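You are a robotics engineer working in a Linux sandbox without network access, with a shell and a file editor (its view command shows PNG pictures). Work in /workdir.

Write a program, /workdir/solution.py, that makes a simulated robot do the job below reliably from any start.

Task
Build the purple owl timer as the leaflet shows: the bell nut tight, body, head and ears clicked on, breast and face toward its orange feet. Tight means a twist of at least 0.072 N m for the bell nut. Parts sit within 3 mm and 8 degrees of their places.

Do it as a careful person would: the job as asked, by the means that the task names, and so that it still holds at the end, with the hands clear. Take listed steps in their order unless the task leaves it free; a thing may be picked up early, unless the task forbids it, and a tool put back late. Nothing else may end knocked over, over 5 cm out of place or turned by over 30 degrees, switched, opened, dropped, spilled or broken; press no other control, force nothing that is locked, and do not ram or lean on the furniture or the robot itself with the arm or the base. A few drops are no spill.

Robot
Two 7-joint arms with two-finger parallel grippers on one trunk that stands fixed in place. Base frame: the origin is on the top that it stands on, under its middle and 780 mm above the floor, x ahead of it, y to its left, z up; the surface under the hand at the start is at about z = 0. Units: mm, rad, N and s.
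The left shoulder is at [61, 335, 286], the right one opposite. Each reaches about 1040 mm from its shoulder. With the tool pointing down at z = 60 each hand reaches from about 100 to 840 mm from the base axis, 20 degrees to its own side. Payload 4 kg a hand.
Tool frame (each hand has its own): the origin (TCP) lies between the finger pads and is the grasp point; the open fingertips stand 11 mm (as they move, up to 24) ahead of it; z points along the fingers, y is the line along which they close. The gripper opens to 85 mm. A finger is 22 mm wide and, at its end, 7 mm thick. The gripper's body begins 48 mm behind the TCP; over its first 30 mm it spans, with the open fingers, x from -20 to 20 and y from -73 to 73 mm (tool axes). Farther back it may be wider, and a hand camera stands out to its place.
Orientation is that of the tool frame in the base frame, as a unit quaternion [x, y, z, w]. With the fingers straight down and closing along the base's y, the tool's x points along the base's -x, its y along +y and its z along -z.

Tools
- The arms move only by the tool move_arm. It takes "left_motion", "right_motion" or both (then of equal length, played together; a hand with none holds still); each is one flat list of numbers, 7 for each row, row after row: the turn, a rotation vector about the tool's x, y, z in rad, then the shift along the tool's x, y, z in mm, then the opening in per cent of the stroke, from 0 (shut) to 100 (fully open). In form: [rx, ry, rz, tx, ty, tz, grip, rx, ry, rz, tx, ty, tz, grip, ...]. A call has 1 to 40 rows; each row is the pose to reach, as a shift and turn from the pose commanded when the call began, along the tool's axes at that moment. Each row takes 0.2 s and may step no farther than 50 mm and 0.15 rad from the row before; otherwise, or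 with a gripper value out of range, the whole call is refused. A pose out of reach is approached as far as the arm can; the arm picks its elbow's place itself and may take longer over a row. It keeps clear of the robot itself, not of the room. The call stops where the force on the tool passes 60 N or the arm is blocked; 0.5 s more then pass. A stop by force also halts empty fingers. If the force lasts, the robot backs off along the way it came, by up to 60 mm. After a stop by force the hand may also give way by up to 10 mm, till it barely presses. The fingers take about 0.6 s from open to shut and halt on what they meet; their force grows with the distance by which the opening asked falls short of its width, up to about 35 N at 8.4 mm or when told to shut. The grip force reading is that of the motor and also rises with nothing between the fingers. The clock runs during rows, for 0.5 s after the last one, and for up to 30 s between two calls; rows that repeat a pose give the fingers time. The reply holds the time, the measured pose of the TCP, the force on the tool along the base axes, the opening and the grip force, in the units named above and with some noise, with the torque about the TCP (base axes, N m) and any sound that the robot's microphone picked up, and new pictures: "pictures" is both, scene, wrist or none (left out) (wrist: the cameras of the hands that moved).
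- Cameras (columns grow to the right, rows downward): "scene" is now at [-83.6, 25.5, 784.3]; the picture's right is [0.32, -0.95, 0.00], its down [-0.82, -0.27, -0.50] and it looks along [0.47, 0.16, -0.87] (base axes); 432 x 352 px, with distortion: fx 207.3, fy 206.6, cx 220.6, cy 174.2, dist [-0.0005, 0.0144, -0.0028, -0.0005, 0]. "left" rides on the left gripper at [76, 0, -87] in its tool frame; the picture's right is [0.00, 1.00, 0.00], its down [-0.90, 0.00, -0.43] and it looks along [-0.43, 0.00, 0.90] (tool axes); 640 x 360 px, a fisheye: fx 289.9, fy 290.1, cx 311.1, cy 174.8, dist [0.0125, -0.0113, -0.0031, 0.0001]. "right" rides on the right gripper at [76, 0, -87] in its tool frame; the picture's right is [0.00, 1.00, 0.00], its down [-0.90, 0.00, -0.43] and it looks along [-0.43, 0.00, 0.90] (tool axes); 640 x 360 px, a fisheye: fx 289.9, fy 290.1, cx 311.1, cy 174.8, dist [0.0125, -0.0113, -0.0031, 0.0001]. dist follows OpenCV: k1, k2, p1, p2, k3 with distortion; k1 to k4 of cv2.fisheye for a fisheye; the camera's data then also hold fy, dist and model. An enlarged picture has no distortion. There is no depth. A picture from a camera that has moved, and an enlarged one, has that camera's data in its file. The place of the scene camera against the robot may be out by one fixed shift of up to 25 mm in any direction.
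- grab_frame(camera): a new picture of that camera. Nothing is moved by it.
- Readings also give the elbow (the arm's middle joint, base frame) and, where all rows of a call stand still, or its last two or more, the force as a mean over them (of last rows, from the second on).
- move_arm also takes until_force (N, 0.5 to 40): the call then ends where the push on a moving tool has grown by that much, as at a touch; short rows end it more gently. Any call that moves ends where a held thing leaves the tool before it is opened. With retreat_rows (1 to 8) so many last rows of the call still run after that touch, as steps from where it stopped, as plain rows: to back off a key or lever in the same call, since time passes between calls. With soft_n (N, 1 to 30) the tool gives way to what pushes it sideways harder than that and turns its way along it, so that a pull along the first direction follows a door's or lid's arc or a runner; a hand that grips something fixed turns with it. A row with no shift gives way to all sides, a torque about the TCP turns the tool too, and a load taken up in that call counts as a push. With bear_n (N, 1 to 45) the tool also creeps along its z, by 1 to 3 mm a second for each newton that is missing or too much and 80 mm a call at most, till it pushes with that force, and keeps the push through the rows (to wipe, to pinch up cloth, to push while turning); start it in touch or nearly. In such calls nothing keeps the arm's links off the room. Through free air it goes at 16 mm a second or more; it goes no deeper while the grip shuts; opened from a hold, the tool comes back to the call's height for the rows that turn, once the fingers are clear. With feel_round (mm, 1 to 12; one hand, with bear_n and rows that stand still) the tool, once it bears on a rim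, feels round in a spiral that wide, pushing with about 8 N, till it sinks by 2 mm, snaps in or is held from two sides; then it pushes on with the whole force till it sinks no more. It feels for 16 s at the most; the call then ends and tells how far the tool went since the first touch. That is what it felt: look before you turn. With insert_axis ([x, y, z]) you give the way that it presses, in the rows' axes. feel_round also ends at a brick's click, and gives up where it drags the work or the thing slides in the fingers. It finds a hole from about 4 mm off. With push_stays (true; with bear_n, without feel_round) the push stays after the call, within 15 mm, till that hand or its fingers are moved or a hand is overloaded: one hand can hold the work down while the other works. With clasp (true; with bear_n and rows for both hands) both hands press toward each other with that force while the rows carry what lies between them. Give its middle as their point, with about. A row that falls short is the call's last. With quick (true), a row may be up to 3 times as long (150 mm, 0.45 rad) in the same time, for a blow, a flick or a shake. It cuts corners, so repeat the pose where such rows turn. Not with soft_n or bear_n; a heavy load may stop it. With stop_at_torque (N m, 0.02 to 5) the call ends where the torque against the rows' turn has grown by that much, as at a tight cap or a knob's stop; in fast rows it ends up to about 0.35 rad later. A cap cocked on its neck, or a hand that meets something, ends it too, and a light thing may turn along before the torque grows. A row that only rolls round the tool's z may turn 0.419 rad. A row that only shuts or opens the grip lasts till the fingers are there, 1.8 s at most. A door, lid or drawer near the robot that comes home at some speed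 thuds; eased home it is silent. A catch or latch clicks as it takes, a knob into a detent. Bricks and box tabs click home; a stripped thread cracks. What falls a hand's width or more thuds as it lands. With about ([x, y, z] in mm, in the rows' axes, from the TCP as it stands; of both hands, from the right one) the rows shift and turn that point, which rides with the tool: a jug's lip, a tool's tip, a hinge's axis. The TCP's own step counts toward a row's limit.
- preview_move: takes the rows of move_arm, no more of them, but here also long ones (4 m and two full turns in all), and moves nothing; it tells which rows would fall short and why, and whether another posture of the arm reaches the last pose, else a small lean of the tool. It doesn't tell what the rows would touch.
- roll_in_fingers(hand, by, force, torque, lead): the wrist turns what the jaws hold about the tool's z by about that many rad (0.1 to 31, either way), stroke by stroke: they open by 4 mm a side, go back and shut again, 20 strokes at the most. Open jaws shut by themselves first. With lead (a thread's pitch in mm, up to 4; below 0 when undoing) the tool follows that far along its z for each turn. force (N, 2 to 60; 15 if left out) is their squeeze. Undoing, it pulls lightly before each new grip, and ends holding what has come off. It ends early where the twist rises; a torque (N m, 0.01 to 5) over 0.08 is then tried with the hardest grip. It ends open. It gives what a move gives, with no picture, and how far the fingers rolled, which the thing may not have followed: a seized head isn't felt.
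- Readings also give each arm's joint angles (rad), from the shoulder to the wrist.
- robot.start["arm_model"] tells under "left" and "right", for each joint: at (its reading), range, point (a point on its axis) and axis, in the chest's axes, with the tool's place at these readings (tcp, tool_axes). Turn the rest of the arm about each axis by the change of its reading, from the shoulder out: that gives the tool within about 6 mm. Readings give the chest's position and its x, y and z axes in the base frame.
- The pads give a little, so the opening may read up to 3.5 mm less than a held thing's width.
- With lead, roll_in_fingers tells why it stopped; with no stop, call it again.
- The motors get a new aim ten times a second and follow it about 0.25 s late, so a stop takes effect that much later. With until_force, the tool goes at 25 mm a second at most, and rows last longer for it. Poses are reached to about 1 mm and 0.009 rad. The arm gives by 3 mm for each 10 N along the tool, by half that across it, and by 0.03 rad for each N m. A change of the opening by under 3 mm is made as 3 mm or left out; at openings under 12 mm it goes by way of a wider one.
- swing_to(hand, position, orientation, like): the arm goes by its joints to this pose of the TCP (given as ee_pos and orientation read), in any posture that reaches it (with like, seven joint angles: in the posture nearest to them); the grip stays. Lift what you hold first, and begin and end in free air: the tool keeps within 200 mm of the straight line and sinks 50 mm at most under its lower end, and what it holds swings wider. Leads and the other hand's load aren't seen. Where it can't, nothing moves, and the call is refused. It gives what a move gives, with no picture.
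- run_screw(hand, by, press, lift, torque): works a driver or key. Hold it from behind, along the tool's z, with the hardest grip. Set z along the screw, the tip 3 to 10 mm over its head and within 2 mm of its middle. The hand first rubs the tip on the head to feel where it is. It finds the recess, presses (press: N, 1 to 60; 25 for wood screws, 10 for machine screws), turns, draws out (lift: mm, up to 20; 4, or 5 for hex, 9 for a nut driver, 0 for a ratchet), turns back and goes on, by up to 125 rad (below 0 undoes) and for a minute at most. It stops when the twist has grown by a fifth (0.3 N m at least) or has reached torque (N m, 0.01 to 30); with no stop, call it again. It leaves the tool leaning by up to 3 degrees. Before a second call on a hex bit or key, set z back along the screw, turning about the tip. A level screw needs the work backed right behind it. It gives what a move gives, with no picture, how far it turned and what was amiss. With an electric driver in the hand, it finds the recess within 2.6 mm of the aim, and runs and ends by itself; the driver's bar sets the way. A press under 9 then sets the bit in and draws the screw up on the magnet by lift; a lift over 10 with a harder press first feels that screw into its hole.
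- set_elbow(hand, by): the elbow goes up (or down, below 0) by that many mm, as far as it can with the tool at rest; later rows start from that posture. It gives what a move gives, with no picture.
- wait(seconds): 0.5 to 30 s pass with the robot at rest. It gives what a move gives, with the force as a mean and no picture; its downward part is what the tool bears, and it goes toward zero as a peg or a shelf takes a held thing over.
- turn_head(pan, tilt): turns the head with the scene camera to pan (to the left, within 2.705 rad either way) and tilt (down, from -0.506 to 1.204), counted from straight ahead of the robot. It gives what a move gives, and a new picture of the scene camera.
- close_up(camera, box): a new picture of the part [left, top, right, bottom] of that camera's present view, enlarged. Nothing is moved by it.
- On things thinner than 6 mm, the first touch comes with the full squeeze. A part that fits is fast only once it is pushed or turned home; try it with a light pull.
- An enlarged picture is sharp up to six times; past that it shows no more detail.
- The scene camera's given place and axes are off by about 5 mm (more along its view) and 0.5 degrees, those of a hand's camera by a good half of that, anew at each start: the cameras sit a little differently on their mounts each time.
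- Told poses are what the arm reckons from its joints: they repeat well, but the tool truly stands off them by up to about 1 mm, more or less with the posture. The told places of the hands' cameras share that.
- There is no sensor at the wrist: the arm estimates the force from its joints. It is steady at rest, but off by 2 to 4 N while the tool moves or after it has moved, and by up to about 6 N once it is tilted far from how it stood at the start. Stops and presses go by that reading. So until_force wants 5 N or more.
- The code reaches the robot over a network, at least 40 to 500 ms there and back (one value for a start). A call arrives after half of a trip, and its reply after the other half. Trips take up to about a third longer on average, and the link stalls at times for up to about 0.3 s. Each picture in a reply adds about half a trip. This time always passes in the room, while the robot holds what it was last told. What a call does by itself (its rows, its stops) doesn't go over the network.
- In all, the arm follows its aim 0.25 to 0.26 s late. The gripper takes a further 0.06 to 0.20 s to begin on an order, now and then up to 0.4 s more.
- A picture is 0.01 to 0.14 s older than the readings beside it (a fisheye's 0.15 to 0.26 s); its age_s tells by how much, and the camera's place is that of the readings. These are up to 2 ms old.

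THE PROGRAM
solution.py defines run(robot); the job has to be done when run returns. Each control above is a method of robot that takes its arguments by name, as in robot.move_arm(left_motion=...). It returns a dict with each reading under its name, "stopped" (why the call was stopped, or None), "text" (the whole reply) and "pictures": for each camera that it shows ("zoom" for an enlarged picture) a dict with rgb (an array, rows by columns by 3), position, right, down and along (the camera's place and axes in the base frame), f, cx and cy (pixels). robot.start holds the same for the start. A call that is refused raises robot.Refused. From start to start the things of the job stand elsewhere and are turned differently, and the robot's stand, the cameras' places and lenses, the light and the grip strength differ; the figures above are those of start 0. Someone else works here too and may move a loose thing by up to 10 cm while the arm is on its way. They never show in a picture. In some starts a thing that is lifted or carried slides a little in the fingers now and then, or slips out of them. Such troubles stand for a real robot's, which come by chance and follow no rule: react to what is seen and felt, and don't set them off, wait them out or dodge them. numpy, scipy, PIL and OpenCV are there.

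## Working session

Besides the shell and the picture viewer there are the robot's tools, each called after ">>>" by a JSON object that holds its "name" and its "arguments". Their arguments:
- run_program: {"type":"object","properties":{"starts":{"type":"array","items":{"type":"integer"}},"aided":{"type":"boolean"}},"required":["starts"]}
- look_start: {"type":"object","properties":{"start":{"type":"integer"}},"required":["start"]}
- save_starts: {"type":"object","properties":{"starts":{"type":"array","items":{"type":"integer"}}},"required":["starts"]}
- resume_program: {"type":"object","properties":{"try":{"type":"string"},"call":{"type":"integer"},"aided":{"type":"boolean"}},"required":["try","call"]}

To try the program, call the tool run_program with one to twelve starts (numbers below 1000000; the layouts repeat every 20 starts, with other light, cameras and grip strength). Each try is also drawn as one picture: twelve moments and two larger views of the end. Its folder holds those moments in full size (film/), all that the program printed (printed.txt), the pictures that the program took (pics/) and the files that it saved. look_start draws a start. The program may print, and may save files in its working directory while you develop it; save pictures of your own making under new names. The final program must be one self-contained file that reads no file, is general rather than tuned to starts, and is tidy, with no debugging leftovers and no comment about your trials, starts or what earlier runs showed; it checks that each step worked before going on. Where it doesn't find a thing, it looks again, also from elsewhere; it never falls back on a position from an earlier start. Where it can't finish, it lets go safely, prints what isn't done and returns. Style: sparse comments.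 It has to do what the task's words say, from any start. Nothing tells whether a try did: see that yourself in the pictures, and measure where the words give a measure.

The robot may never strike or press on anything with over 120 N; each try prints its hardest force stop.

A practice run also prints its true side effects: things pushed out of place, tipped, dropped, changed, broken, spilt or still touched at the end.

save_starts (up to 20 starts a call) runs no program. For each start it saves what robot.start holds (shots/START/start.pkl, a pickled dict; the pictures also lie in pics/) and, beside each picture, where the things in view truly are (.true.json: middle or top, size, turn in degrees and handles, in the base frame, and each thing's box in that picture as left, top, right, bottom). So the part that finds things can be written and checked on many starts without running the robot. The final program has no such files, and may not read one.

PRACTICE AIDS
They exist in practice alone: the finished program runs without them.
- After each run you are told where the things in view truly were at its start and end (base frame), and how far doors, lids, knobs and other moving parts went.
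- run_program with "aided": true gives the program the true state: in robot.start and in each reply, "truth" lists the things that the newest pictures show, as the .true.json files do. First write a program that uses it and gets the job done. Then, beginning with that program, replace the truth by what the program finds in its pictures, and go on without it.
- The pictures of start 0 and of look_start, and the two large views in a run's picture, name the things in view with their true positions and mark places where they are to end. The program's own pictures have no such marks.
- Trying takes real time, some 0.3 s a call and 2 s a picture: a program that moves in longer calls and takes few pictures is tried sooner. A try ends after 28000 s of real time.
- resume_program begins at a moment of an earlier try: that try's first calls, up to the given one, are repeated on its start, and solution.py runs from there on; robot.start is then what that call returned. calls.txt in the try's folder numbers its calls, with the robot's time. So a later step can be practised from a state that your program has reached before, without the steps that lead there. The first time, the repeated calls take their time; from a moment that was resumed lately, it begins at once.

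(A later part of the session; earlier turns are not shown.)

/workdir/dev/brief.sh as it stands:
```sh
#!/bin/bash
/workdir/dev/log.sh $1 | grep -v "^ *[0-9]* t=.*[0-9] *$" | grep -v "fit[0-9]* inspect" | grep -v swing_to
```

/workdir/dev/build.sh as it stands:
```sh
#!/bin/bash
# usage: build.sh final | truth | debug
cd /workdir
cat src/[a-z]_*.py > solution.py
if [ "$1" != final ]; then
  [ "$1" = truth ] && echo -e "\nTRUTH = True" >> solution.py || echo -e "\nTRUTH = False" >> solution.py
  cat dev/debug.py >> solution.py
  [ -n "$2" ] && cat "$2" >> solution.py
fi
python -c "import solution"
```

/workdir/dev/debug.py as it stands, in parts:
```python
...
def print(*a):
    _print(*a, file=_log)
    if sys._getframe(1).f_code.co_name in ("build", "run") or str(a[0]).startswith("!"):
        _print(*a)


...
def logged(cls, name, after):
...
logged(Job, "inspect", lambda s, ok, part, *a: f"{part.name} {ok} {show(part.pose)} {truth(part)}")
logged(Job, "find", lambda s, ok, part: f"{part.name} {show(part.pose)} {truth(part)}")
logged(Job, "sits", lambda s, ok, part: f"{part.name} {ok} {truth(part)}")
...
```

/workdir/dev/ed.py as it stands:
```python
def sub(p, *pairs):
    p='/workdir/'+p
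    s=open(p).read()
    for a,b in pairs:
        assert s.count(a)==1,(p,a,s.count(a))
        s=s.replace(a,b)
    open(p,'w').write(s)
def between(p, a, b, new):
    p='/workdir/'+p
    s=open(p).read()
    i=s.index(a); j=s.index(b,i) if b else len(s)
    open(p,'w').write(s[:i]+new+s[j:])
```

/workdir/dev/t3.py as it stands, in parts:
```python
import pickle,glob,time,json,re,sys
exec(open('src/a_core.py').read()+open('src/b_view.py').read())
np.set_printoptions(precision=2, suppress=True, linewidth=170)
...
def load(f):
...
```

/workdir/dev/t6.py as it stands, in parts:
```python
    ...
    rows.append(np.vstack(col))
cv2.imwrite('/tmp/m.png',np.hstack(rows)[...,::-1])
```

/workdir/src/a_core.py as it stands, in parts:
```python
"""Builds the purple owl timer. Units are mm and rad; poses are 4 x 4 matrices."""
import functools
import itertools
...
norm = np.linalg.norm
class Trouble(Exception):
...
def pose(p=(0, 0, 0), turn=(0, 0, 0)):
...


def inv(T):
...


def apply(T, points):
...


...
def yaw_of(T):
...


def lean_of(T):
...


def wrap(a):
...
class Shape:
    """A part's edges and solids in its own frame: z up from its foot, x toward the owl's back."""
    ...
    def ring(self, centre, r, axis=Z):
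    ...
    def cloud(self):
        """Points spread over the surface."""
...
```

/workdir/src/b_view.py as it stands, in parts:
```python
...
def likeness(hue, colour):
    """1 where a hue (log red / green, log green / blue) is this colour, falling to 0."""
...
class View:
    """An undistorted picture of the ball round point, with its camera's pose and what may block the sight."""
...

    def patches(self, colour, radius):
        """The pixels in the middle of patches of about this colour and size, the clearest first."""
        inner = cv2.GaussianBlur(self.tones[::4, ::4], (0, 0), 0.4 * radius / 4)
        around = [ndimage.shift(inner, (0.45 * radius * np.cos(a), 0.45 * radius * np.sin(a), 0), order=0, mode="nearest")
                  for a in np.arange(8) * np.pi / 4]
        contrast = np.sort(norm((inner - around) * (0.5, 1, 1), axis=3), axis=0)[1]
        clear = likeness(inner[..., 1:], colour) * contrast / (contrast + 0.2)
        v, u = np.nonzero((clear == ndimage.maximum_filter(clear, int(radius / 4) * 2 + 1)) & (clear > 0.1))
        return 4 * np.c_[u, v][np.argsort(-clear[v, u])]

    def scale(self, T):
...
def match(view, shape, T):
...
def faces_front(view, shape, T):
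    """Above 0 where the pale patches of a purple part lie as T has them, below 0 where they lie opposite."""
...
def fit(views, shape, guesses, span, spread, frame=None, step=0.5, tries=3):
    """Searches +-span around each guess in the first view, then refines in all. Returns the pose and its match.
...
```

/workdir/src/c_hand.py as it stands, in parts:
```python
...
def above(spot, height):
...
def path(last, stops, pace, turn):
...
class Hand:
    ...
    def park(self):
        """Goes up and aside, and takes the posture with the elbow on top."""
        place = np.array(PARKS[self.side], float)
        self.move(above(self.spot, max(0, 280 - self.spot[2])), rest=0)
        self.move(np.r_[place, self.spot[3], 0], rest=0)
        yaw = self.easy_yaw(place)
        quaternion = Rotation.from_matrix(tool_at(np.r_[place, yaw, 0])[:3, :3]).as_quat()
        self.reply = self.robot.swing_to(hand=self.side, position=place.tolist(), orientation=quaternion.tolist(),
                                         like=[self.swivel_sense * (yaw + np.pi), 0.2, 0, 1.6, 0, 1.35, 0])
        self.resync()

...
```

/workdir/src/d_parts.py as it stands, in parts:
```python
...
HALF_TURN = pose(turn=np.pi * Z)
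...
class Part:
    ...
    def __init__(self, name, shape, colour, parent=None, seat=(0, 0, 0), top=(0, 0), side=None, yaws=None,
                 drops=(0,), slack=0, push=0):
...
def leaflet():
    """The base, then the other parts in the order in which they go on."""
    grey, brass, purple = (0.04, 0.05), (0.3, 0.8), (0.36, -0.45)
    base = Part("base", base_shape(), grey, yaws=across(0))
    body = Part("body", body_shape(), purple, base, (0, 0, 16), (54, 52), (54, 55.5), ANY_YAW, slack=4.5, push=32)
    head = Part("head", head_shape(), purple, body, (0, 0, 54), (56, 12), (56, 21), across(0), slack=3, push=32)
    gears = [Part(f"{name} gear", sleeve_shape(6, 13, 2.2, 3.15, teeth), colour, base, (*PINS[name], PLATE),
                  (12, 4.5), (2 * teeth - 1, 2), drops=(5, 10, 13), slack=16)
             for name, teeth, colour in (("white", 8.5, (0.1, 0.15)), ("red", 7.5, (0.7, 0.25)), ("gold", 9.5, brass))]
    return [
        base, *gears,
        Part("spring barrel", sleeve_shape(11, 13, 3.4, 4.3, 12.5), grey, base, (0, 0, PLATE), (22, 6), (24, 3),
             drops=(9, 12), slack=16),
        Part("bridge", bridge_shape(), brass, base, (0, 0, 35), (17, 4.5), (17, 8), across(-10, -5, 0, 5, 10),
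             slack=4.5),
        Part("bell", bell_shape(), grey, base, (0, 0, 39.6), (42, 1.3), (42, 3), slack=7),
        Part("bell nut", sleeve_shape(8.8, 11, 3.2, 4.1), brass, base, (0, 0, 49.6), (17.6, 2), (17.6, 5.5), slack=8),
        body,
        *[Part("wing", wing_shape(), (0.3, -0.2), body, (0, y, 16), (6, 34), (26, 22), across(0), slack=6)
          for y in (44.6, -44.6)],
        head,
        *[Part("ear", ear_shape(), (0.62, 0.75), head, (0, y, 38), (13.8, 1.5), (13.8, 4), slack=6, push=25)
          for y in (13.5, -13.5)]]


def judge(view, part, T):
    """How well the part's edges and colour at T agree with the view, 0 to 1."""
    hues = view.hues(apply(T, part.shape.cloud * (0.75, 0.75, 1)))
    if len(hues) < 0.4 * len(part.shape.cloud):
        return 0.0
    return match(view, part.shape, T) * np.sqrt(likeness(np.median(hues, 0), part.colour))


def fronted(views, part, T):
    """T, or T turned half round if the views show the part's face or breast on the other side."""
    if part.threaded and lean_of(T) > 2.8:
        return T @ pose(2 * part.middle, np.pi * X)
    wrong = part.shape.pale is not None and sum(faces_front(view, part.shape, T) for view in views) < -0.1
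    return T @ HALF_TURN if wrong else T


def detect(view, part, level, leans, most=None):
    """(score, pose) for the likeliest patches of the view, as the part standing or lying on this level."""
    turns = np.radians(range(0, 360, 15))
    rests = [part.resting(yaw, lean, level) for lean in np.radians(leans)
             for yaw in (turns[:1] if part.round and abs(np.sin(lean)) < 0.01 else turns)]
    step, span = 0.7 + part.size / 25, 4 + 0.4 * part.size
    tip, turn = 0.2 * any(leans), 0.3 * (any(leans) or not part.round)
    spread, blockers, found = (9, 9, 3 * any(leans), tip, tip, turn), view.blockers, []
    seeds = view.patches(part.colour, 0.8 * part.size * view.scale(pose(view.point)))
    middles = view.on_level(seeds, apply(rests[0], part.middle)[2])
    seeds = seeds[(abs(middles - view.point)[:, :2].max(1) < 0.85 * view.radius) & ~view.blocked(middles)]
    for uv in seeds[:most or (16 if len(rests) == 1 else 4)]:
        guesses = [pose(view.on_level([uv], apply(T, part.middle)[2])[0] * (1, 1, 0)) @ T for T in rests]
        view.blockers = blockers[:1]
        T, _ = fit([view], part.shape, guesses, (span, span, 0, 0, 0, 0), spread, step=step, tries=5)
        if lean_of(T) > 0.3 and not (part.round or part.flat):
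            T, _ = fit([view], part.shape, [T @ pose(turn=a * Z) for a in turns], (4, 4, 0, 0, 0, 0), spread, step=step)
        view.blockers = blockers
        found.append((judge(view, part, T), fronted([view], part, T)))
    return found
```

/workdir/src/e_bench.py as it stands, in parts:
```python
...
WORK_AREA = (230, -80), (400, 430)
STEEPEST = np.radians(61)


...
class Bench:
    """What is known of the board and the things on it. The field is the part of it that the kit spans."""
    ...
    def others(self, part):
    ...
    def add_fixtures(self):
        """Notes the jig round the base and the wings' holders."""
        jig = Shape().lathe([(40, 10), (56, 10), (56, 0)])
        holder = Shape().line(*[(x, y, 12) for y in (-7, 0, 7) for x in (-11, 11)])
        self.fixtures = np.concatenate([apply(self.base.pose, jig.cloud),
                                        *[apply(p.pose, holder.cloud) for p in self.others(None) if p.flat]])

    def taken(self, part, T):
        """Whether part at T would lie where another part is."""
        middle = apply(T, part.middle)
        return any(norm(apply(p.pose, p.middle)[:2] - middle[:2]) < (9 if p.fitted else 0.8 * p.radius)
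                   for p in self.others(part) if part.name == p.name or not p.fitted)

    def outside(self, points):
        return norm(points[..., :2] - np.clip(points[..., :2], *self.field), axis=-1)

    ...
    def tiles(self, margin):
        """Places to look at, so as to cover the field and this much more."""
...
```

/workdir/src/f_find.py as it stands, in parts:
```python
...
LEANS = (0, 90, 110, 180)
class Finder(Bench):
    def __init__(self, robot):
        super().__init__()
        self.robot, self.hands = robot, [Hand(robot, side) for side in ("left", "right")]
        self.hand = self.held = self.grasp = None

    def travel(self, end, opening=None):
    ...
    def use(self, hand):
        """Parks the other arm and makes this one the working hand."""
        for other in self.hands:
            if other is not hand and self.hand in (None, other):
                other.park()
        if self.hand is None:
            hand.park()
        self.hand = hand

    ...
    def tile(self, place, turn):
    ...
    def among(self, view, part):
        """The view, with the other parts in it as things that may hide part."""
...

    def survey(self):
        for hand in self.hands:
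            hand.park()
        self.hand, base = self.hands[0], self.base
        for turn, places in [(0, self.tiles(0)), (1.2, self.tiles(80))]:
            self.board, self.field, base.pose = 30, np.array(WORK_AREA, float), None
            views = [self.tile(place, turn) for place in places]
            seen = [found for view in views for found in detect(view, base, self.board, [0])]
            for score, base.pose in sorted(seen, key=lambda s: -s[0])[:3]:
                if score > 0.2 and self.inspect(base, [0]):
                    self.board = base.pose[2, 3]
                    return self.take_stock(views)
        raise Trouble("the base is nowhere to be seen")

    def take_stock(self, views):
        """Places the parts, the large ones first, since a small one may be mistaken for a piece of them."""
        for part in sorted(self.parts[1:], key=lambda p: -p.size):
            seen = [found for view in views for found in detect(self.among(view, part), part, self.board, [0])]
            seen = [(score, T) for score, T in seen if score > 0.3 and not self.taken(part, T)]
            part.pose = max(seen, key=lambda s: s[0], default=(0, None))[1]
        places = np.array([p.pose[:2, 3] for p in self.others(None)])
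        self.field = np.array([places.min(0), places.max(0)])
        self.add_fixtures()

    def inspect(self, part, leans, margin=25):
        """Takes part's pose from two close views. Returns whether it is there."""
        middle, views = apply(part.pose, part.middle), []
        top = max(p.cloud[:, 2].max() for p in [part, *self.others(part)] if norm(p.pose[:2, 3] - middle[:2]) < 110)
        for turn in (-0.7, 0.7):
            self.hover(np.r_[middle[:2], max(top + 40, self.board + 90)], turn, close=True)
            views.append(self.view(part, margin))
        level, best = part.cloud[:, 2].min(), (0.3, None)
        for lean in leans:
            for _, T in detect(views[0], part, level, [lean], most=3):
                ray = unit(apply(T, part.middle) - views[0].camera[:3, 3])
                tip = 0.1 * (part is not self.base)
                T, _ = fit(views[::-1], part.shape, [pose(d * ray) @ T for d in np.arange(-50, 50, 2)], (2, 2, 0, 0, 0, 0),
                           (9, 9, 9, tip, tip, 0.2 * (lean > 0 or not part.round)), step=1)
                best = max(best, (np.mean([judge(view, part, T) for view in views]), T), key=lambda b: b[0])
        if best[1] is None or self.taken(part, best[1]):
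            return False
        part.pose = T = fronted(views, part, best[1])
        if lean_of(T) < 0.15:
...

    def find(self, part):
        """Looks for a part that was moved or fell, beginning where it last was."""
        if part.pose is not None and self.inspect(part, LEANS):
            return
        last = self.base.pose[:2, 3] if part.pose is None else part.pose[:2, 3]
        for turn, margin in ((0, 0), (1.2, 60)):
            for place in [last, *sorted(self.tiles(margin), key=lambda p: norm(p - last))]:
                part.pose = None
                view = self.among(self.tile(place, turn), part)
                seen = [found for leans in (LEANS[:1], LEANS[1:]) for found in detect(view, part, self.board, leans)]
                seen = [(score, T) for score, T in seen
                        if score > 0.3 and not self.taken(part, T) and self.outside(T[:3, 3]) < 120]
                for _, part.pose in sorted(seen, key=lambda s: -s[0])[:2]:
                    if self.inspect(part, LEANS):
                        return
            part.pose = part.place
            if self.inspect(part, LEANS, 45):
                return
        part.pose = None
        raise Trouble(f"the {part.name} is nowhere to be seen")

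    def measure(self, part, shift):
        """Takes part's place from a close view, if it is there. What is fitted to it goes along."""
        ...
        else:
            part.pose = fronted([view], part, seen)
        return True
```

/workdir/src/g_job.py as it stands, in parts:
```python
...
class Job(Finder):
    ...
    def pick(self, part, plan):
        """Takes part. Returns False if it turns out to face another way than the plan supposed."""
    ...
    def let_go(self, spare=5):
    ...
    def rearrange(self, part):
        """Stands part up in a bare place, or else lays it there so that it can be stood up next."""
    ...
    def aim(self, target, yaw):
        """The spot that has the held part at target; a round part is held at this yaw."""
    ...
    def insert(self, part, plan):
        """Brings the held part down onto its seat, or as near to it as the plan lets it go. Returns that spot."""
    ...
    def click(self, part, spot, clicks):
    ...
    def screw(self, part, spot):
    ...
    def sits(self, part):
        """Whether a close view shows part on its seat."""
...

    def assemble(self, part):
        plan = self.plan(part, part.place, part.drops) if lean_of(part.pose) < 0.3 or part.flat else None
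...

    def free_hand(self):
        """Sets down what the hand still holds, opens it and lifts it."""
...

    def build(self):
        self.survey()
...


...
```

```bash
cd /workdir; cat > /tmp/e1.py <<'EOF'
import sys; sys.path.insert(0,'/workdir/dev')
from ed import *
between('src/d_parts.py','def fronted(','def detect(','''def oriented(views, part, T):
    """T, turned so that the part's face or breast lies as the views show it. The nut is alike at both ends."""
    if part.threaded and lean_of(T) > 2.8:
        return T @ pose(2 * part.middle, np.pi * X)
    if part.shape.pale is None:
        return T
    T = max((T @ pose(turn=a * Z) for a in np.radians(range(0, 360, 3))),
            key=lambda turned: sum(match(view, part.shape, turned) for view in views))
    T = T @ HALF_TURN if sum(faces_front(view, part.shape, T) for view in views) < -0.1 else T
    return fit(views, part.shape, [T], np.zeros(6), (1, 1, 0, 0, 0, 0.05), frame=T)[0]


''')
sub('src/d_parts.py',
 ('found.append((judge(view, part, T), fronted([view], part, T)))','found.append((judge(view, part, T), T))'),
 ('np.sqrt(likeness(np.median(hues, 0), part.colour))','np.sqrt(np.percentile(likeness(hues, part.colour), 70))'),
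 ('grey, brass, purple = (0.04, 0.05), (0.3, 0.8), (0.36, -0.45)','grey, brass, purple = (0.02, 0.03), (0.25, 0.85), (0.32, -0.45)'),
 ('(("white", 8.5, (0.1, 0.15)), ("red", 7.5, (0.7, 0.25)), ("gold", 9.5, brass))','(("white", 8.5, grey), ("red", 7.5, (0.78, 0.15)), ("gold", 9.5, brass))'),
 ('12.5), grey, base','12.5), (-0.05, -0.1), base'),
 ('(0.3, -0.2), body','(0.25, -0.2), body'),
 ('(0.62, 0.75), head','(0.57, 0.77), head'))
between('src/f_find.py','    def survey(self):','    def inspect(','''    def survey(self):
        for hand in self.hands:
            hand.park()
        self.hand, base = self.hands[0], self.base
        for turn, places in [(0, self.tiles(0)), (1.2, self.tiles(80))]:
            self.board, self.field, base.pose = 30, np.array(WORK_AREA, float), None
            views = {self.tile(place, turn): self.hand for place in places}
            seen = [found for view in views for found in detect(view, base, self.board, [0])]
            for score, base.pose in sorted(seen, key=lambda s: -s[0])[:3]:
                if score > 0.2 and self.inspect(base, [0]):
                    self.board = base.pose[2, 3]
                    for view, hand in views.items():
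                        view.camera = view.tool @ hand.mount
                    return self.take_stock(views)
        raise Trouble("the base is nowhere to be seen")

    def take_stock(self, views):
        """Places the parts by the clearest matches; the large ones first, since bits of them resemble small ones."""
        for large in (True, False):
            parts = [p for p in self.parts[1:] if (p.size > 20) == large]
            seen = [(score, T, kind.name) for kind in {p.name: p for p in parts}.values() for view in views
                    for score, T in detect(self.among(view, kind), kind, self.board, [0])
                    if score > 0.3 and norm((T - self.base.pose)[:2, 3]) > JIG]
            for _, T, name in sorted(seen, key=lambda s: -s[0]):
                for part in parts:
                    if part.name == name and part.pose is None and not self.taken(part, T):
                        part.pose = T
        places = np.array([p.pose[:2, 3] for p in self.others(None)])
        self.field = np.array([places.min(0), places.max(0)])
        self.add_fixtures()

''')
sub('src/f_find.py',('T = fronted(views, part, best[1])','T = oriented(views, part, best[1])'),('fronted([view], part, seen)','oriented([view], part, seen)'))
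sub('src/e_bench.py',('STEEPEST = np.radians(61)','STEEPEST = np.radians(61)\nJIG = 56'),('[(40, 10), (56, 10), (56, 0)]','[(40, 10), (JIG, 10), (JIG, 0)]'))
EOF
python /tmp/e1.py
cat > dev/t5.py <<'EOF'
import pickle,glob,time,sys
from multiprocessing import Pool
exec(''.join(open(f).read() for f in sorted(glob.glob('src/[a-f]_*.py'))))
np.set_printoptions(precision=2, suppress=True, linewidth=170)
NAMES = {"base": "timer base", "bridge": "gear bridge", "bell": "timer bell", "body": "owl body", "head": "owl head", "wing": "owl wing", "ear": "ear tuft"}
_detect=detect
LOG=[]
def detect(view,part,*a):
    out=_detect(view,part,*a)
    LOG.extend((part.name,s,T) for s,T in out)
    return out
def one(f):
    LOG.clear()
    out,truth,base=pickle.load(open(f,'rb'))
    views=[View(*o) for o in out]
    b=Finder.__new__(Finder); Bench.__init__(b); b.base.pose=base; b.board=base[2,3]
    t0=time.time(); b.take_stock(views); rows={}
    def who(T):
        t=min(truth,key=lambda t:norm(T[:2,3]-np.array(t['centre'][:2])+(10*('bridge' in t['name']),0)))
        return t['name'] if norm(T[:2,3]-np.array(t['centre'][:2])+(10*('bridge' in t['name']),0))<13 else None
    wrong=[(p.name,None if p.pose is None else (who(p.pose),p.pose[:2,3])) for p in b.parts[1:] if p.pose is None or who(p.pose)!=NAMES.get(p.name,p.name)]
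    for name in dict.fromkeys(p.name for p in b.parts[1:]):
        mine=[(s,who(T),T) for n,s,T in LOG if n==name and norm((T-base)[:2,3])>JIG]
        ts=[np.array(t['centre'][:2]) for t in truth if t['name']==NAMES.get(name,name)]
        good=min(max([s for s,w,T in mine if w==NAMES.get(name,name) and norm(T[:2,3]-t)<22],default=0) for t in ts)
        rows[name]=(good,max([(s,w) for s,w,T in mine if w and w!=NAMES.get(name,name)],default=(0,'')),max([s for s,w,T in mine if not w],default=0))
    return rows,wrong,time.time()-t0
if __name__=='__main__':
    res=Pool(2).map(one,sys.argv[1:])
    print([round(t) for _,_,t in res]); print([w for _,w,_ in res])
    for name in res[0][0]:
        rows=[r[name] for r,_,_ in res]
        print(name.ljust(13),'true',' '.join(f'{g*100:2.0f}' for g,_,_ in rows),'| other part',' '.join(f'{w[0]*100:2.0f}' for _,w,_ in rows),max(w for _,w,_ in rows)[1],'| ghost',' '.join(f'{w*100:2.0f}' for _,_,w in rows))
EOF
time OMP_NUM_THREADS=1 python dev/t5.py runs/018_*/survey.pkl
```

```text
Still running in the background as job /tmp/bash_jobs.1000/98ee07ef14d2 (pid 4758).
```

```bash
cat /tmp/bash_jobs.1000/98ee07ef14d2/stdout /tmp/bash_jobs.1000/98ee07ef14d2/stderr
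```

```text
[119, 129, 92, 85, 127, 112, 66, 119, 95, 108]
[[('wing', (None, array([381.22, 443.32])))], [], [('gold gear', (None, array([273.66,  -3.13])))], [('gold gear', (None, array([277.6 ,  -6.45])))], [('wing', (None, array([433.42, 441.64])))], [], [], [], [('wing', (None, array([190.87, 432.44])))], [('wing', (None, array([383.31, 441.6 ])))]]
white gear    true 60 62 61 63 62 62 56 61 59 65 | other part 31 30 34 42 36 21 31 31 28 28 timer bell | ghost 51 33 44 34 21 38 23 38 33 48
red gear      true 59 67 60 62 65 65 63 65 65 63 | other part 18 19 18 18 17 18 17 18 18 20 ear tuft | ghost 24 15  0 10 24 18  0 21 20 23
gold gear     true 57 63 46 36 58 64 51 62 59 58 | other part 42 43 42 32 33 42 39 38 39 41 bell nut | ghost 46 50 54 55 59 54 48 49 48 49
spring barrel true 63 72 65 69 66 58 65 69 66 63 | other part 28 19 36 24 36 19 19 15 18 28 timer bell | ghost 22 32 28 32 21 36 30 34 29 21
bridge        true 60 62 61 57 62 55 55 63 60 62 | other part 23 22 19 20 20 20 22 21 21 19 bell nut | ghost 12 12 11 12 13 13 10 13 11 12
bell          true 63 72 69 71 68 66 70 73 68 64 | other part 33 27 25 26 28 26 30 27 27 25 spring barrel | ghost 31 28 26 27 20 27 28 30 25 31
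bell nut      true 70 68 62 62 68 63 66 68 66 69 | other part 38 43 44 27 37 45 53 41 44 41 gold gear | ghost 23 26 24 23 29 28 23 25 23 25
body          true 69 72 68 71 65 64 60 72 71 60 | other part 28 29 27 27 30 28  0 25 27 28 owl head | ghost 16 14  6  8  8 18 25 30 18 16
wing          true  0 52 53 56  0 48 48 54  0  0 | other part 18 23 20 20 18 25 19 21 20 18 owl body | ghost 37 28 31 29 40 35 41 32 37 37
head          true 54 53 45 47 44 53 50 56 53 54 | other part 40 38 36 37 11 40 10 36  0 34 owl body | ghost 29 26 14 15 23 38 27 38 38 30
ear           true 49 44 34 42 41 42 38 46 43 52 | other part 26 31 28 29 27 30 27 31 26 29 bell nut | ghost 21 31 24 24 26 23  0 27 23 22

real	10m21.228s
user	17m18.611s
sys	0m4.696s
```

```bash
cd /workdir; cat > /tmp/e1.py <<'EOF'
import sys; sys.path.insert(0,'/workdir/dev')
from ed import *
between('src/f_find.py','    def take_stock(','        places = np.array([p.pose','''    def take_stock(self, views):
        """Places the parts by the clearest matches on the board; large ones first, as bits of them resemble small ones."""
        wood = min(views, key=lambda view: norm(view.point - self.base.pose[:3, 3])).ground(self.base.pose, JIG + 12)
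        for _, group in itertools.groupby(sorted(self.parts[1:], key=lambda p: -p.size), lambda p: max(p.size, 15)):
            group = list(group)
            seen = [(score, T, kind.name) for kind in {p.name: p for p in group}.values() for view in views
                    for score, T in detect(self.among(view, kind), kind, self.board, [0])
                    if score > 0.3 and norm((T - self.base.pose)[:2, 3]) > JIG
                    and norm(view.ground(T, kind.radius + 10) - wood) < 0.25]
            for _, T, name in sorted(seen, key=lambda s: -s[0]):
                for part in group:
                    if part.name == name and part.pose is None and not self.taken(part, T):
                        part.pose = T
''')
sub('src/b_view.py',('''    def patches(self''','''    def ground(self, T, radius):
        """The usual hue on a circle round T."""
        hues = self.hues(apply(T, Shape().ring(0 * Z, radius).points[0]))
        return np.median(hues, 0) if len(hues) else np.full(2, np.inf)

    def patches(self'''))
between('src/e_bench.py','    def taken(','    def outside(','''    def taken(self, part, T):
        """Whether part at T would lie where another part is."""
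        middle = apply(T, part.middle)[:2]
        return any(norm(apply(p.pose, p.middle)[:2] - middle) < (9 if p.fitted else 0.8 * p.radius)
                   or not p.fitted and norm(p.cloud[:, :2] - middle, axis=1).min() < 4
                   for p in self.others(part) if part.name == p.name or not p.fitted)

''')
sub('dev/t5.py',("""    LOG.extend((part.name,s,T) for s,T in out)""","""    LOG.extend((part.name,s,T) for s,T in out if norm(view.ground(T,part.radius+10)-WOOD[0])<0.25)
    G.extend((part.name,s,T,norm(view.ground(T,part.radius+10)-WOOD[0])) for s,T in out)"""),
("LOG=[]","LOG=[];WOOD=[0];G=[]"),
("    t0=time.time(); b.take","    G.clear(); WOOD[0]=min(views, key=lambda view: norm(view.point - base[:3, 3])).ground(base, JIG + 12)\n    t0=time.time(); b.take"),
("    return rows,wrong","    print(f,WOOD[0],max((round(g,2),n) for n,s,T,g in G if s>0.33 and who(T)==NAMES.get(n,n)))\n    return rows,wrong"))
EOF
python /tmp/e1.py; python - <<'EOF'
import glob
exec(''.join(open(f).read() for f in sorted(glob.glob('/workdir/src/[a-f]_*.py'))))
print([(p.name, round(p.size,1)) for p in leaflet()])
EOF
(OMP_NUM_THREADS=1 python dev/t5.py runs/018_*/survey.pkl > /tmp/t5.out 2>&1 &)
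```

```text
[('base', np.float64(60.6)), ('white gear', np.float64(10.7)), ('red gear', np.float64(9.9)), ('gold gear', np.float64(11.5)), ('spring barrel', np.float64(14.1)), ('bridge', np.float64(30.6)), ('bell', np.float64(21.6)), ('bell nut', np.float64(10.4)), ('body', np.float64(59.7)), ('wing', np.float64(26.7)), ('wing', np.float64(26.7)), ('head', np.float64(38.0)), ('ear', np.float64(12.1)), ('ear', np.float64(12.1))]
```

```bash
cd /workdir; cat > /tmp/e2.py <<'EOF'
import sys; sys.path.insert(0,'/workdir/dev')
from ed import *
between('src/g_job.py','    def assemble(','    def free_hand(','''    def over_seat(self, part, height):
        error = inv(part.place) @ part.pose
        twisted = not part.round and abs(wrap(yaw_of(error))) > 0.1
        return norm(error[:2, 3]) < 2 and error[2, 3] < height and lean_of(error) < 0.1 and not twisted

    def assemble(self, part):
        fastened = part.push > 0 or part.threaded
        if part.flat and part.pose[:3, 0] @ part.place[:3, 0] < 0:
            part.pose = part.pose @ HALF_TURN
        if not fastened and self.over_seat(part, 2):
            part.pose, part.fitted = part.place, True
            return
        plan = self.plan(part, part.place, part.drops) if lean_of(part.pose) < 0.3 or part.flat else None
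        if plan is None:
            return self.rearrange(part)
        if not self.pick(part, plan):
            return
        clicks, there = self.hand.clicks, fastened and self.over_seat(part, part.slack)
        spot = self.aim(part.place, self.hand.spot[3]) if there else self.insert(part, plan)
        if part.push:
            self.click(part, spot, clicks)
        if part.threaded:
            self.screw(part, spot)
        part.fitted = fastened
        self.let_go()
        self.travel(above(self.hand.spot, 22), 70)
        if not (self.sits(part) or fastened):
            raise Trouble(f"the {part.name} is not on its seat")
        part.fitted = True

''')
s=open('src/g_job.py').read()
s=s[:s.index('    def build(self):')]+'''    def fit_on(self, part):
        """Fits part, looking for it anew after any trouble. Returns whether it is on."""
        lost = part.pose is None or part.shape.pale is not None
        for _ in range(12):
            try:
                if lost and not self.find(part):
                    print(f"The {part.name} is nowhere to be seen.")
                    break
                lost = False
                self.assemble(part)
            except (Trouble, self.robot.Refused) as trouble:
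                print(f"Fitting the {part.name}: {trouble}.")
                self.free_hand()
                lost = True
            if part.fitted:
                break
        return part.fitted


def run(robot):
    job = Job(robot)
    try:
        job.survey()
        for part in job.parts[1:]:
            if not job.fit_on(part):
                break
    except (Trouble, robot.Refused) as trouble:
        print(f"Stopped: {trouble}.")
    job.free_hand()
    missing = [part.name for part in job.parts if not part.fitted]
    print("Not fitted: " + ", ".join(missing) if missing else "The owl timer is built.")
'''
open('src/g_job.py','w').write(s)
between('src/f_find.py','    def find(','    def measure(','''    def find(self, part):
        """Looks for a part, beginning where it last was. Returns whether it was found."""
        if part.pose is not None and self.inspect(part, LEANS):
            return True
        last = self.base.pose[:2, 3] if part.pose is None else part.pose[:2, 3]
        for turn, margin in ((0, 0), (1.2, 60)):
            for place in [last, *sorted(self.tiles(margin), key=lambda p: norm(p - last))]:
                part.pose = None
                view = self.among(self.tile(place, turn), part)
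                seen = [found for leans in (LEANS[:1], LEANS[1:]) for found in detect(view, part, self.board, leans)]
                seen = [(score, T) for score, T in seen
                        if score > 0.3 and not self.taken(part, T) and self.outside(T[:3, 3]) < 120]
                for _, part.pose in sorted(seen, key=lambda s: -s[0])[:2]:
                    if self.inspect(part, LEANS):
                        return True
            part.pose = part.place
            if self.inspect(part, LEANS, 45):
                return True
        part.pose = None
        return False

''')
sub('src/f_find.py',('self.hand = self.held = self.grasp = None','self.hand, self.held, self.grasp = self.hands[0], None, None'),
('''        for other in self.hands:
            if other is not hand and self.hand in (None, other):
                other.park()
        if self.hand is None:
            hand.park()
''','''        if hand is not self.hand:
            self.hand.park()
'''),
('        self.hand, base = self.hands[0], self.base\n','        base = self.base\n'))
sub('src/c_hand.py',('''        self.reply = self.robot.swing_to(hand=self.side, position=place.tolist(), orientation=quaternion.tolist(),
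                                         like=[self.swivel_sense * (yaw + np.pi), 0.2, 0, 1.6, 0, 1.35, 0])
''','''        with contextlib.suppress(self.robot.Refused):
            self.reply = self.robot.swing_to(hand=self.side, position=place.tolist(), orientation=quaternion.tolist(),
                                             like=[self.swivel_sense * (yaw + np.pi), 0.2, 0, 1.6, 0, 1.35, 0])
'''))
sub('src/a_core.py',('import functools','import contextlib\nimport functools'))
sub('dev/debug.py',('("build", "run")','("fit_on", "run")'),
 ('logged(Job, "find", lambda s, ok, part: f"{part.name} {show','logged(Job, "find", lambda s, ok, part: f"{part.name} {ok} {show'))
EOF
python /tmp/e2.py; dev/build.sh debug; sleep 420; cat /tmp/t5.out
```

```text
(no output)
```

```bash
sleep 200; cat /tmp/t5.out
```

```text
(no output)
```

```bash
sleep 45; cat /tmp/t5.out; ps aux | grep t5.py | head -3
```

```text
runs/018_start48/survey.pkl [0.13 0.26] (np.float32(0.06), 'ear')
runs/018_start52/survey.pkl [0.17 0.28] (np.float32(0.06), 'ear')
runs/018_start63/survey.pkl [0.05 0.2 ] (np.float32(0.04), 'head')
runs/018_start70/survey.pkl [0.15 0.29] (np.float32(0.04), 'head')
runs/018_start77/survey.pkl [0.11 0.23] (np.float32(0.04), 'head')
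runs/018_start81/survey.pkl [0.13 0.21] (np.float32(0.06), 'ear')
runs/018_start41/survey.pkl [0.05 0.16] (np.float32(0.05), 'ear')
runs/018_start42/survey.pkl [0.15 0.22] (np.float32(0.04), 'head')
runs/018_start54/survey.pkl [0.11 0.26] (np.float32(0.05), 'ear')
runs/018_start59/survey.pkl [0.14 0.28] (np.float32(0.05), 'ear')
[82, 88, 91, 94, 110, 150, 94, 149, 161, 124]
[[('wing', None)], [], [], [], [('wing', (None, array([483.89, 460.13])))], [], [], [], [('wing', (None, array([190.87, 432.44])))], [('wing', (None, array([460.84, 392.74])))]]
white gear    true 60 62 61 63 62 62 56 61 59 65 | other part 31 30 34 32 23 21 31 31 28 28 gear bridge | ghost 51 33 44 34 21 38 23 38 33 48
red gear      true 59 67 60 62 65 65 63 65 65 63 | other part 18 19 18 18 17 18 17 18 18 20 ear tuft | ghost 17  0  0 10  0 18  0 20 20 13
gold gear     true 57 63 46 36 58 64 51 62 59 58 | other part 42 43 42 32 33 42 39 38 39 41 bell nut | ghost 46 50 54 55 59 54 48 49 48 49
spring barrel true 63 72 65 69 66 58 65 69 66 63 | other part 25 19 36 24 36 19 19 15 18 18 timer bell | ghost 22 32 28 32 19 36 30 34 29 20
bridge        true 60 62 61 57 62 55 55 63 60 62 | other part 23 22 19 20 20 20 22 21 21 19 bell nut | ghost 12 12 11 12 13 13 10 13 11 12
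bell          true 63 72 69 71 68 66 70 73 68 64 | other part 33 27 25 26 28 26 30 27 27 25 spring barrel | ghost 18 23 26 26 15 22 28 30 25 17
bell nut      true 70 68 62 62 68 63 66 68 66 69 | other part 38 43 44 27 37 45 53 41 44 41 gold gear | ghost 23 26 24 23 29 28 23 25 23 25
body          true 69 72 68 71 65 64 60 72 71 60 | other part 28 29 27 27 30 28  0 25 27 28 owl head | ghost 16 14  5  8  8  7 25 27 18 16
wing          true  0 52 53 56  0 48 48 54  0  0 | other part 18 23 20 20 19 19 19 19 20 18 spring barrel | ghost 28 32 38 36 31 35 41 31 37 36
head          true 54 53 45 47 44 53 50 56 53 54 | other part  9 13  0 11 11 10 10 12  0  9 timer bell | ghost 29 26 20 15 15 13 12 31 31 27
ear           true 49 44 34 42 41 42 38 46 43 52 | other part 26 31 28 29 27 30 27 31 26 29 bell nut | ghost 18 31 24 24 20 23  0 27 23 21
agent     4995  0.0  0.0   4320  2624 ?        S    00:18   0:00 grep t5.py
```

```bash
cd /workdir; cat > dev/t8.py <<'EOF'
import pickle,glob,time,sys
exec(''.join(open(f).read() for f in sorted(glob.glob('src/[a-f]_*.py'))))
np.set_printoptions(precision=2, suppress=True, linewidth=170)
part={p.name:p for p in leaflet()}['wing']
ims=[]
for f in sys.argv[1:]:
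    out,truth,base=pickle.load(open(f,'rb'))
    views=[View(*o) for o in out]
    cs=[np.array(t['centre']) for t in truth if t['name']=='owl wing']
    v=min(views,key=lambda v:norm(v.point[:2]-cs[0][:2]))
    im=np.ascontiguousarray(v.rgb[...,::-1])
    seeds=v.patches(part.colour,0.8*part.size*v.scale(pose(v.point)))
    for k,uv in enumerate(seeds[:8]): cv2.putText(im,str(k),tuple(int(a) for a in uv),0,0.8,(0,255,0),2)
    print(f,cs,v.point,[(round(s,2),T[:2,3]) for s,T in detect(v,part,36,[0])])
    ims.append(im)
cv2.imwrite('/tmp/m.png',np.hstack(ims))
EOF
python dev/t8.py runs/018_start{41,54}/survey.pkl
```

```text
runs/018_start41/survey.pkl [array([385.,   7.,  59.]), array([385.,  67.,  59.])] [400.  90.  30.] [(np.float64(0.24), array([466.34,  44.91])), (np.float64(0.27), array([483.15, 145.39])), (np.float64(0.22), array([376.27, 181.49])), (np.float64(0.51), array([386.3 ,   9.24]))]
runs/018_start54/survey.pkl [array([435.,   7.,  59.]), array([435.,  67.,  59.])] [400.  90.  30.] [(np.float64(0.25), array([423.97, 174.27])), (np.float64(0.16), array([433.59, 135.81])), (np.float64(0.54), array([434.63,   6.78])), (np.float64(0.18), array([400.7, 116.8]))]
```

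View /tmp/m.png

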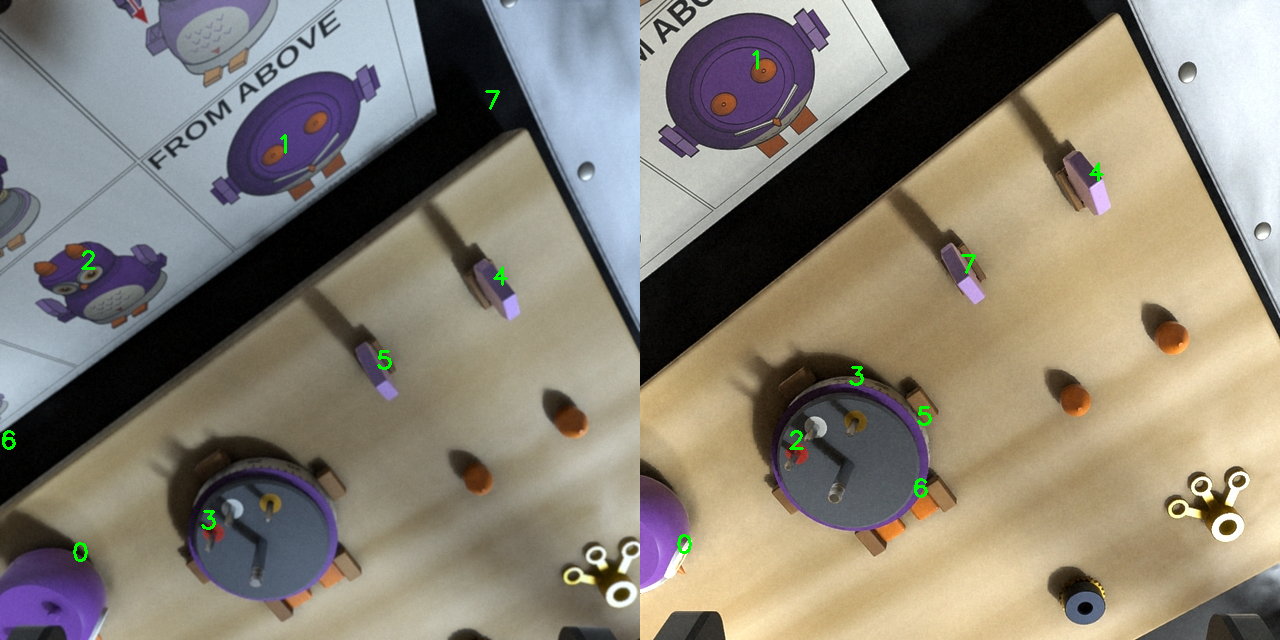

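```bash
cd /workdir; cat > /tmp/e2.py <<'EOF'
import sys; sys.path.insert(0,'/workdir/dev')
from ed import *
sub('src/d_parts.py',('''    seeds = view.patches(part.colour, 0.8 * part.size * view.scale(pose(view.point)))''',
'''    girth = (0.4 if part.flat and not any(leans) else 0.8) * part.size
    seeds = view.patches(part.colour, girth * view.scale(pose(view.point)))'''),
('(16 if len(rests) == 1 else 4)','(16 if len(rests) == 1 else 6 if len(rests) < 30 else 4)'))
sub('src/f_find.py',('wood) < 0.25]','wood) < 0.13]'))
sub('dev/t8.py',("0.8*part.size","0.4*part.size"))
EOF
python /tmp/e2.py; sed -i 's/WOOD\[0\])<0.25/WOOD[0])<0.13/' dev/t5.py; python dev/t8.py runs/018_start{41,54,77,81}/survey.pkl; dev/build.sh debug
```

```text
runs/018_start41/survey.pkl [array([385.,   7.,  59.]), array([385.,  67.,  59.])] [400.  90.  30.] [(np.float64(0.33), array([464.89,  46.07])), (np.float64(0.26), array([465.58,  45.58])), (np.float64(0.23), array([374.7 , 184.17])), (np.float64(0.51), array([386.3 ,   9.24])), (np.float64(0.51), array([386.41,  68.78])), (np.float64(0.26), array([486.1 , 153.01]))]
runs/018_start54/survey.pkl [array([435.,   7.,  59.]), array([435.,  67.,  59.])] [400.  90.  30.] [(np.float64(0.54), array([434.63,   6.78])), (np.float64(0.17), array([400.88, 117.38])), (np.float64(0.6), array([435.18,  66.03])), (np.float64(0.16), array([433.4 , 136.19])), (np.float64(0.23), array([367.38, 135.88])), (np.float64(0.22), array([366.84, 135.95]))]
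runs/018_start77/survey.pkl [array([385., -93.,  59.]), array([385., -33.,  59.])] [400. -80.  30.] [(np.float64(0.49), array([384.79, -27.68])), (np.float64(0.47), array([384.76, -87.48])), (np.float64(0.34), array([460.5 ,  12.99])), (np.float64(0.25), array([463.31, -88.94])), (np.float64(0.29), array([492.19, -74.05])), (np.float64(0.15), array([358.25,  18.02]))]
runs/018_start81/survey.pkl [array([385.,   7.,  59.]), array([385.,  67.,  59.])] [400.  90.  30.] [(np.float64(0.26), array([461.13, 134.19])), (np.float64(0.53), array([384.77,   8.62])), (np.float64(0.54), array([384.94,  67.26])), (np.float64(0.16), array([365.06, 133.48])), (np.float64(0.33), array([462.09,  44.97])), (np.float64(0.24), array([375.62, 178.12]))]
```

>>> {"name": "run_program", "arguments": {"starts": [100,101,103,104,105,107,108,109], "aided": true}}

```text
start 100: the simulator could not run this start; take another

start 101: the simulator could not run this start; take another

start 103: the simulator could not run this start; take another

start 104: the simulator could not run this start; take another

start 105: the simulator could not run this start; take another

start 107: the simulator could not run this start; take another

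start 108: the program did not end by itself; ended at 85 s after 40 calls; force stops 0; side effects: none; picture: runs/019_start108/film.png
truly, at the start (base frame, mm): gold gear middle [245.0, 272.0, 43.0], turned -90.0 degrees; white gear middle [245.0, 327.0, 43.0], turned -90.0 degrees; red gear middle [245.0, 382.0, 43.0], turned -90.0 degrees; spring barrel middle [255.0, 62.0, 43.0], turned -90.0 degrees; gear bridge middle [266.0, -24.0, 42.0], turned -90.0 degrees; timer bell middle [325.0, 297.0, 41.0], turned -90.0 degrees; owl wing middle [435.0, -43.0, 59.0], turned -90.0 degrees; owl wing middle [435.0, 17.0, 59.0], turned -90.0 degrees; bell nut middle [325.0, 377.0, 42.0], turned -90.0 degrees; owl body middle [425.0, 347.0, 66.0], turned -90.0 degrees; owl head middle [426.0, 226.0, 58.0], turned -90.0 degrees; ear tuft middle [355.0, 7.0, 46.0], turned -90.0 degrees; ear tuft middle [355.0, -45.0, 46.0], turned -90.0 degrees; timer base middle [389.0, 112.0, 66.0], turned -90.0 degrees; measuring jug middle [346.0, -184.0, 53.0], turned -65.0 degrees; salt canister middle [536.0, -168.0, 68.0], turned -43.0 degrees
truly, at the end (base frame, mm): gold gear middle [245.0, 272.0, 43.0], turned -90.0 degrees; white gear middle [245.0, 327.0, 43.0], turned -90.0 degrees; red gear middle [245.0, 382.0, 43.0], turned -90.0 degrees; spring barrel middle [255.0, 62.0, 43.0], turned -90.0 degrees; gear bridge middle [266.0, -24.0, 42.0], turned -90.0 degrees; timer bell middle [325.0, 297.0, 41.0], turned -90.0 degrees; owl wing middle [435.0, -43.0, 59.0], turned -90.0 degrees; owl wing middle [435.0, 17.0, 59.0], turned -90.0 degrees; bell nut middle [325.0, 377.0, 42.0], turned -90.0 degrees; owl body middle [425.0, 347.0, 66.0], turned -90.0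 degrees; owl head middle [426.0, 226.0, 58.0], turned -90.0 degrees; ear tuft middle [355.0, 7.0, 46.0], turned -90.0 degrees; ear tuft middle [355.0, -45.0, 46.0], turned -90.0 degrees; timer base middle [389.0, 112.0, 66.0], turned -90.0 degrees; maple block middle [345.0, 172.0, 23.0], turned -90.0 degrees; owl leaflet middle [610.0, 216.0, 133.0], turned -88.0 degrees
truly, parts that move: pepper mill head turns from 0 (shut) to 360 (open) degrees: 0 at the start, 0 to 0 on the way, 0 at the end

start 109: the simulator could not run this start; take another
```

```bash
cd /workdir; ls -d runs/019*; ls runs/019_start108 | head -50; cat runs/019_start108/printed.txt; tail -15 runs/019_start108/log.txt; tail -3 runs/019_start108/calls.txt; free -m; df -h /workdir /tmp; du -sh runs; cat /sys/fs/cgroup/memory.max /sys/fs/cgroup/memory.events 2>/dev/null; ps aux --sort=-rss | head -5
```

```text
runs/019_start100
runs/019_start101
runs/019_start103
runs/019_start104
runs/019_start105
runs/019_start107
runs/019_start108
runs/019_start109
calls.txt
cam009.pkl
cam012.pkl
cam015.pkl
cam018.pkl
cam021.pkl
cam024.pkl
cam027.pkl
cam030.pkl
cam034.pkl
cam037.pkl
cam040.pkl
film
film.png
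fit001.jpg
fit002.jpg
log.txt
pics
printed.txt
solution.py
    11 move_arm t=28.8 l [230.8, 259.7, 276.2] F [-0.5, 1.8, -0.4] w 85.1  
    14 move_arm t=31.2 l [231.0, 90.0, 276.6] F [-0.6, 0.6, 0.2] w 85.1  
    17 move_arm t=33.5 l [229.5, -80.7, 274.6] F [-1.4, 0.3, -0.5] w 85.1  
    20 move_arm t=35.7 l [400.3, -79.9, 273.9] F [-0.2, 0.2, 0.5] w 85.1  
    23 move_arm t=37.9 l [399.4, 90.2, 273.9] F [-1.0, 0.1, 0.5] w 85.1  
    26 move_arm t=40.0 l [399.5, 260.4, 274.4] F [-0.6, -0.2, -0.1] w 85.1  
    29 move_arm t=42.1 l [400.2, 430.1, 274.9] F [0.0, 0.6, 0.9] w 85.1  
    32 move_arm t=74.3 l [350.4, 112.8, 133.9] F [-0.7, 1.6, 0.5] w 60.5  
    33 move_arm t=75.7 l [350.5, 113.1, 134.0] F [-0.9, 1.5, 1.2] w 60.5  
      fit001 calibrate 0.81 [347.4 111.1 133.2] yaw -179.9 lean 179.5 moved [-3.4 -1.6 -0.8]
[34] calibrate left True [-1.74 -2.66 -2.26] [ 0.03  0.05 -0.14] (1.1s)
    36 move_arm t=80.3 l [391.8, 112.8, 129.9] F [-2.0, 0.5, 0.4] w 85.1  
    39 move_arm t=84.6 l [391.5, 111.9, 130.7] F [-1.1, 1.0, -0.8] w 85.1  
      fit002 inspect 0.68 [395.9 111.7  36.5] yaw 0.4 lean 0.0
[40] inspect base True [395.9 111.7  36.5] yaw 0.4 lean 0.0 TRUE c [389.0, 112.0, 66.0] foot 36.0 yaw 0 tilt 0 (3.4s)
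38 80.5 s preview_move
39 84.6 s move_arm
40 84.7 s close_up
               total        used        free      shared  buff/cache   available
Mem:            3984         300        3737          13         142        3684
Swap:              0           0           0
Filesystem      Size  Used Avail Use% Mounted on
/dev/vda        252G  3.0G   79G   4% /
/dev/vda        252G  3.0G   79G   4% /
1.6G	runs
USER       PID %CPU %MEM    VSZ   RSS TTY      STAT START   TIME COMMAND
root         1  0.5  0.3  65968 13528 ?        S<Ll Dec26   1:50 /process_api --firecracker-init --addr 0.0.0.0:2024 --max-ws-buffer-size 32768 --block-local-connections --log-vsock-port 5002 --control-vsock-port 5001 --listen-vsock-port 2024 --tcp-readiness-only --auth-required
agent    16287  0.0  0.1   7112  4220 ?        R    01:15   0:00 ps aux --sort=-rss
agent      445  0.0  0.0   6120  3388 ?        Ss   Dec26   0:00 bash /dev/fd/3
```

```bash
cd /workdir; dmesg 2>/dev/null | tail -5; for s in 100 101 109; do ls runs/019_start$s | wc -l; tail -2 runs/019_start$s/log.txt; done; cat > dev/t9.py <<'EOF'
import pickle,glob,time,sys,resource,cProfile,pstats
exec(''.join(open(f).read() for f in sorted(glob.glob('src/[a-f]_*.py'))))
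out,truth,base=pickle.load(open(sys.argv[1],'rb'))
views=[View(*o) for o in out]
b=Finder.__new__(Finder); Bench.__init__(b); b.base.pose=base; b.board=base[2,3]
print('before',resource.getrusage(0).ru_maxrss/1e3)
cProfile.run('b.take_stock(views)','/tmp/prof')
print('after',resource.getrusage(0).ru_maxrss/1e3,[len(v.tensors) for v in views])
print([(p.name,None if p.pose is None else p.pose[:2,3].round().tolist()) for p in b.parts])
pstats.Stats('/tmp/prof').sort_stats('tottime').print_stats(12)
EOF
OMP_NUM_THREADS=1 python dev/t9.py runs/018_start41/survey.pkl | cut -c1-600
```

```text
17
      fit002 inspect 0.68 [344.7  62.6  36.2] yaw 0.3 lean 0.0
[40] inspect base True [344.7  62.6  36.2] yaw 0.3 lean 0.0 TRUE c [339.0, 62.0, 66.0] foot 36.0 yaw 0 tilt 0 (3.1s)
17
      ear [306.4  56.9  35.5] yaw -0.0 lean 0.0
      ear [306.3   4.8  35.5] yaw -0.0 lean 0.0 (452.9s)
17
      ear [304.3 -95.1  36.8] yaw -0.0 lean 0.0
      ear [304.4 -43.1  36.8] yaw -0.0 lean 0.0 (442.6s)
before 144.852
after 658.144 [14, 15, 12, 12, 12, 14, 12, 13]
[('base', [345.0, 162.0]), ('white gear', [194.0, 378.0]), ('red gear', [194.0, 432.0]), ('gold gear', [195.0, 323.0]), ('spring barrel', [207.0, 113.0]), ('bridge', [207.0, 29.0]), ('bell', [275.0, 348.0]), ('bell nut', [274.0, 428.0]), ('body', [374.0, 399.0]), ('wing', [386.0, 9.0]), ('wing', [386.0, 69.0]), ('head', [380.0, 277.0]), ('ear', [307.0, 59.0]), ('ear', [307.0, 7.0])]
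Sun Dec 27 01:17:50 2026    /tmp/prof

         15159761 function calls in 103.430 seconds

   Ordered by: internal time
   List reduced from 265 to 12 due to restriction <12>

   ncalls  tottime  percall  cumtime  percall filename:lineno(function)
    25314   30.503    0.001   39.197    0.002 <string>:116(hides)
   499707   11.856    0.000   11.856    0.000 {method 'reduce' of 'numpy.ufunc' objects}
    54843    9.012    0.000    9.012    0.000 <string>:299(project)
     6770    8.154    0.001   15.782    0.002 <string>:351(support)
    21845    5.654    0.000   18.279    0.001 <string>:344(draw)
    35444    2.370    0.000    9.843    0.000 <string>:146(outline)
     3015    2.197    0.001   13.401    0.004 <string>:386(refine)
    15075    1.976    0.000    5.085    0.000 <string>:365(offsets)
    50109    1.834    0.000    1.834    0.000 {method 'nonzero' of 'numpy.ndarray' objects}
    94105    1.413    0.000    5.462    0.000 <string>:58(unit)
```

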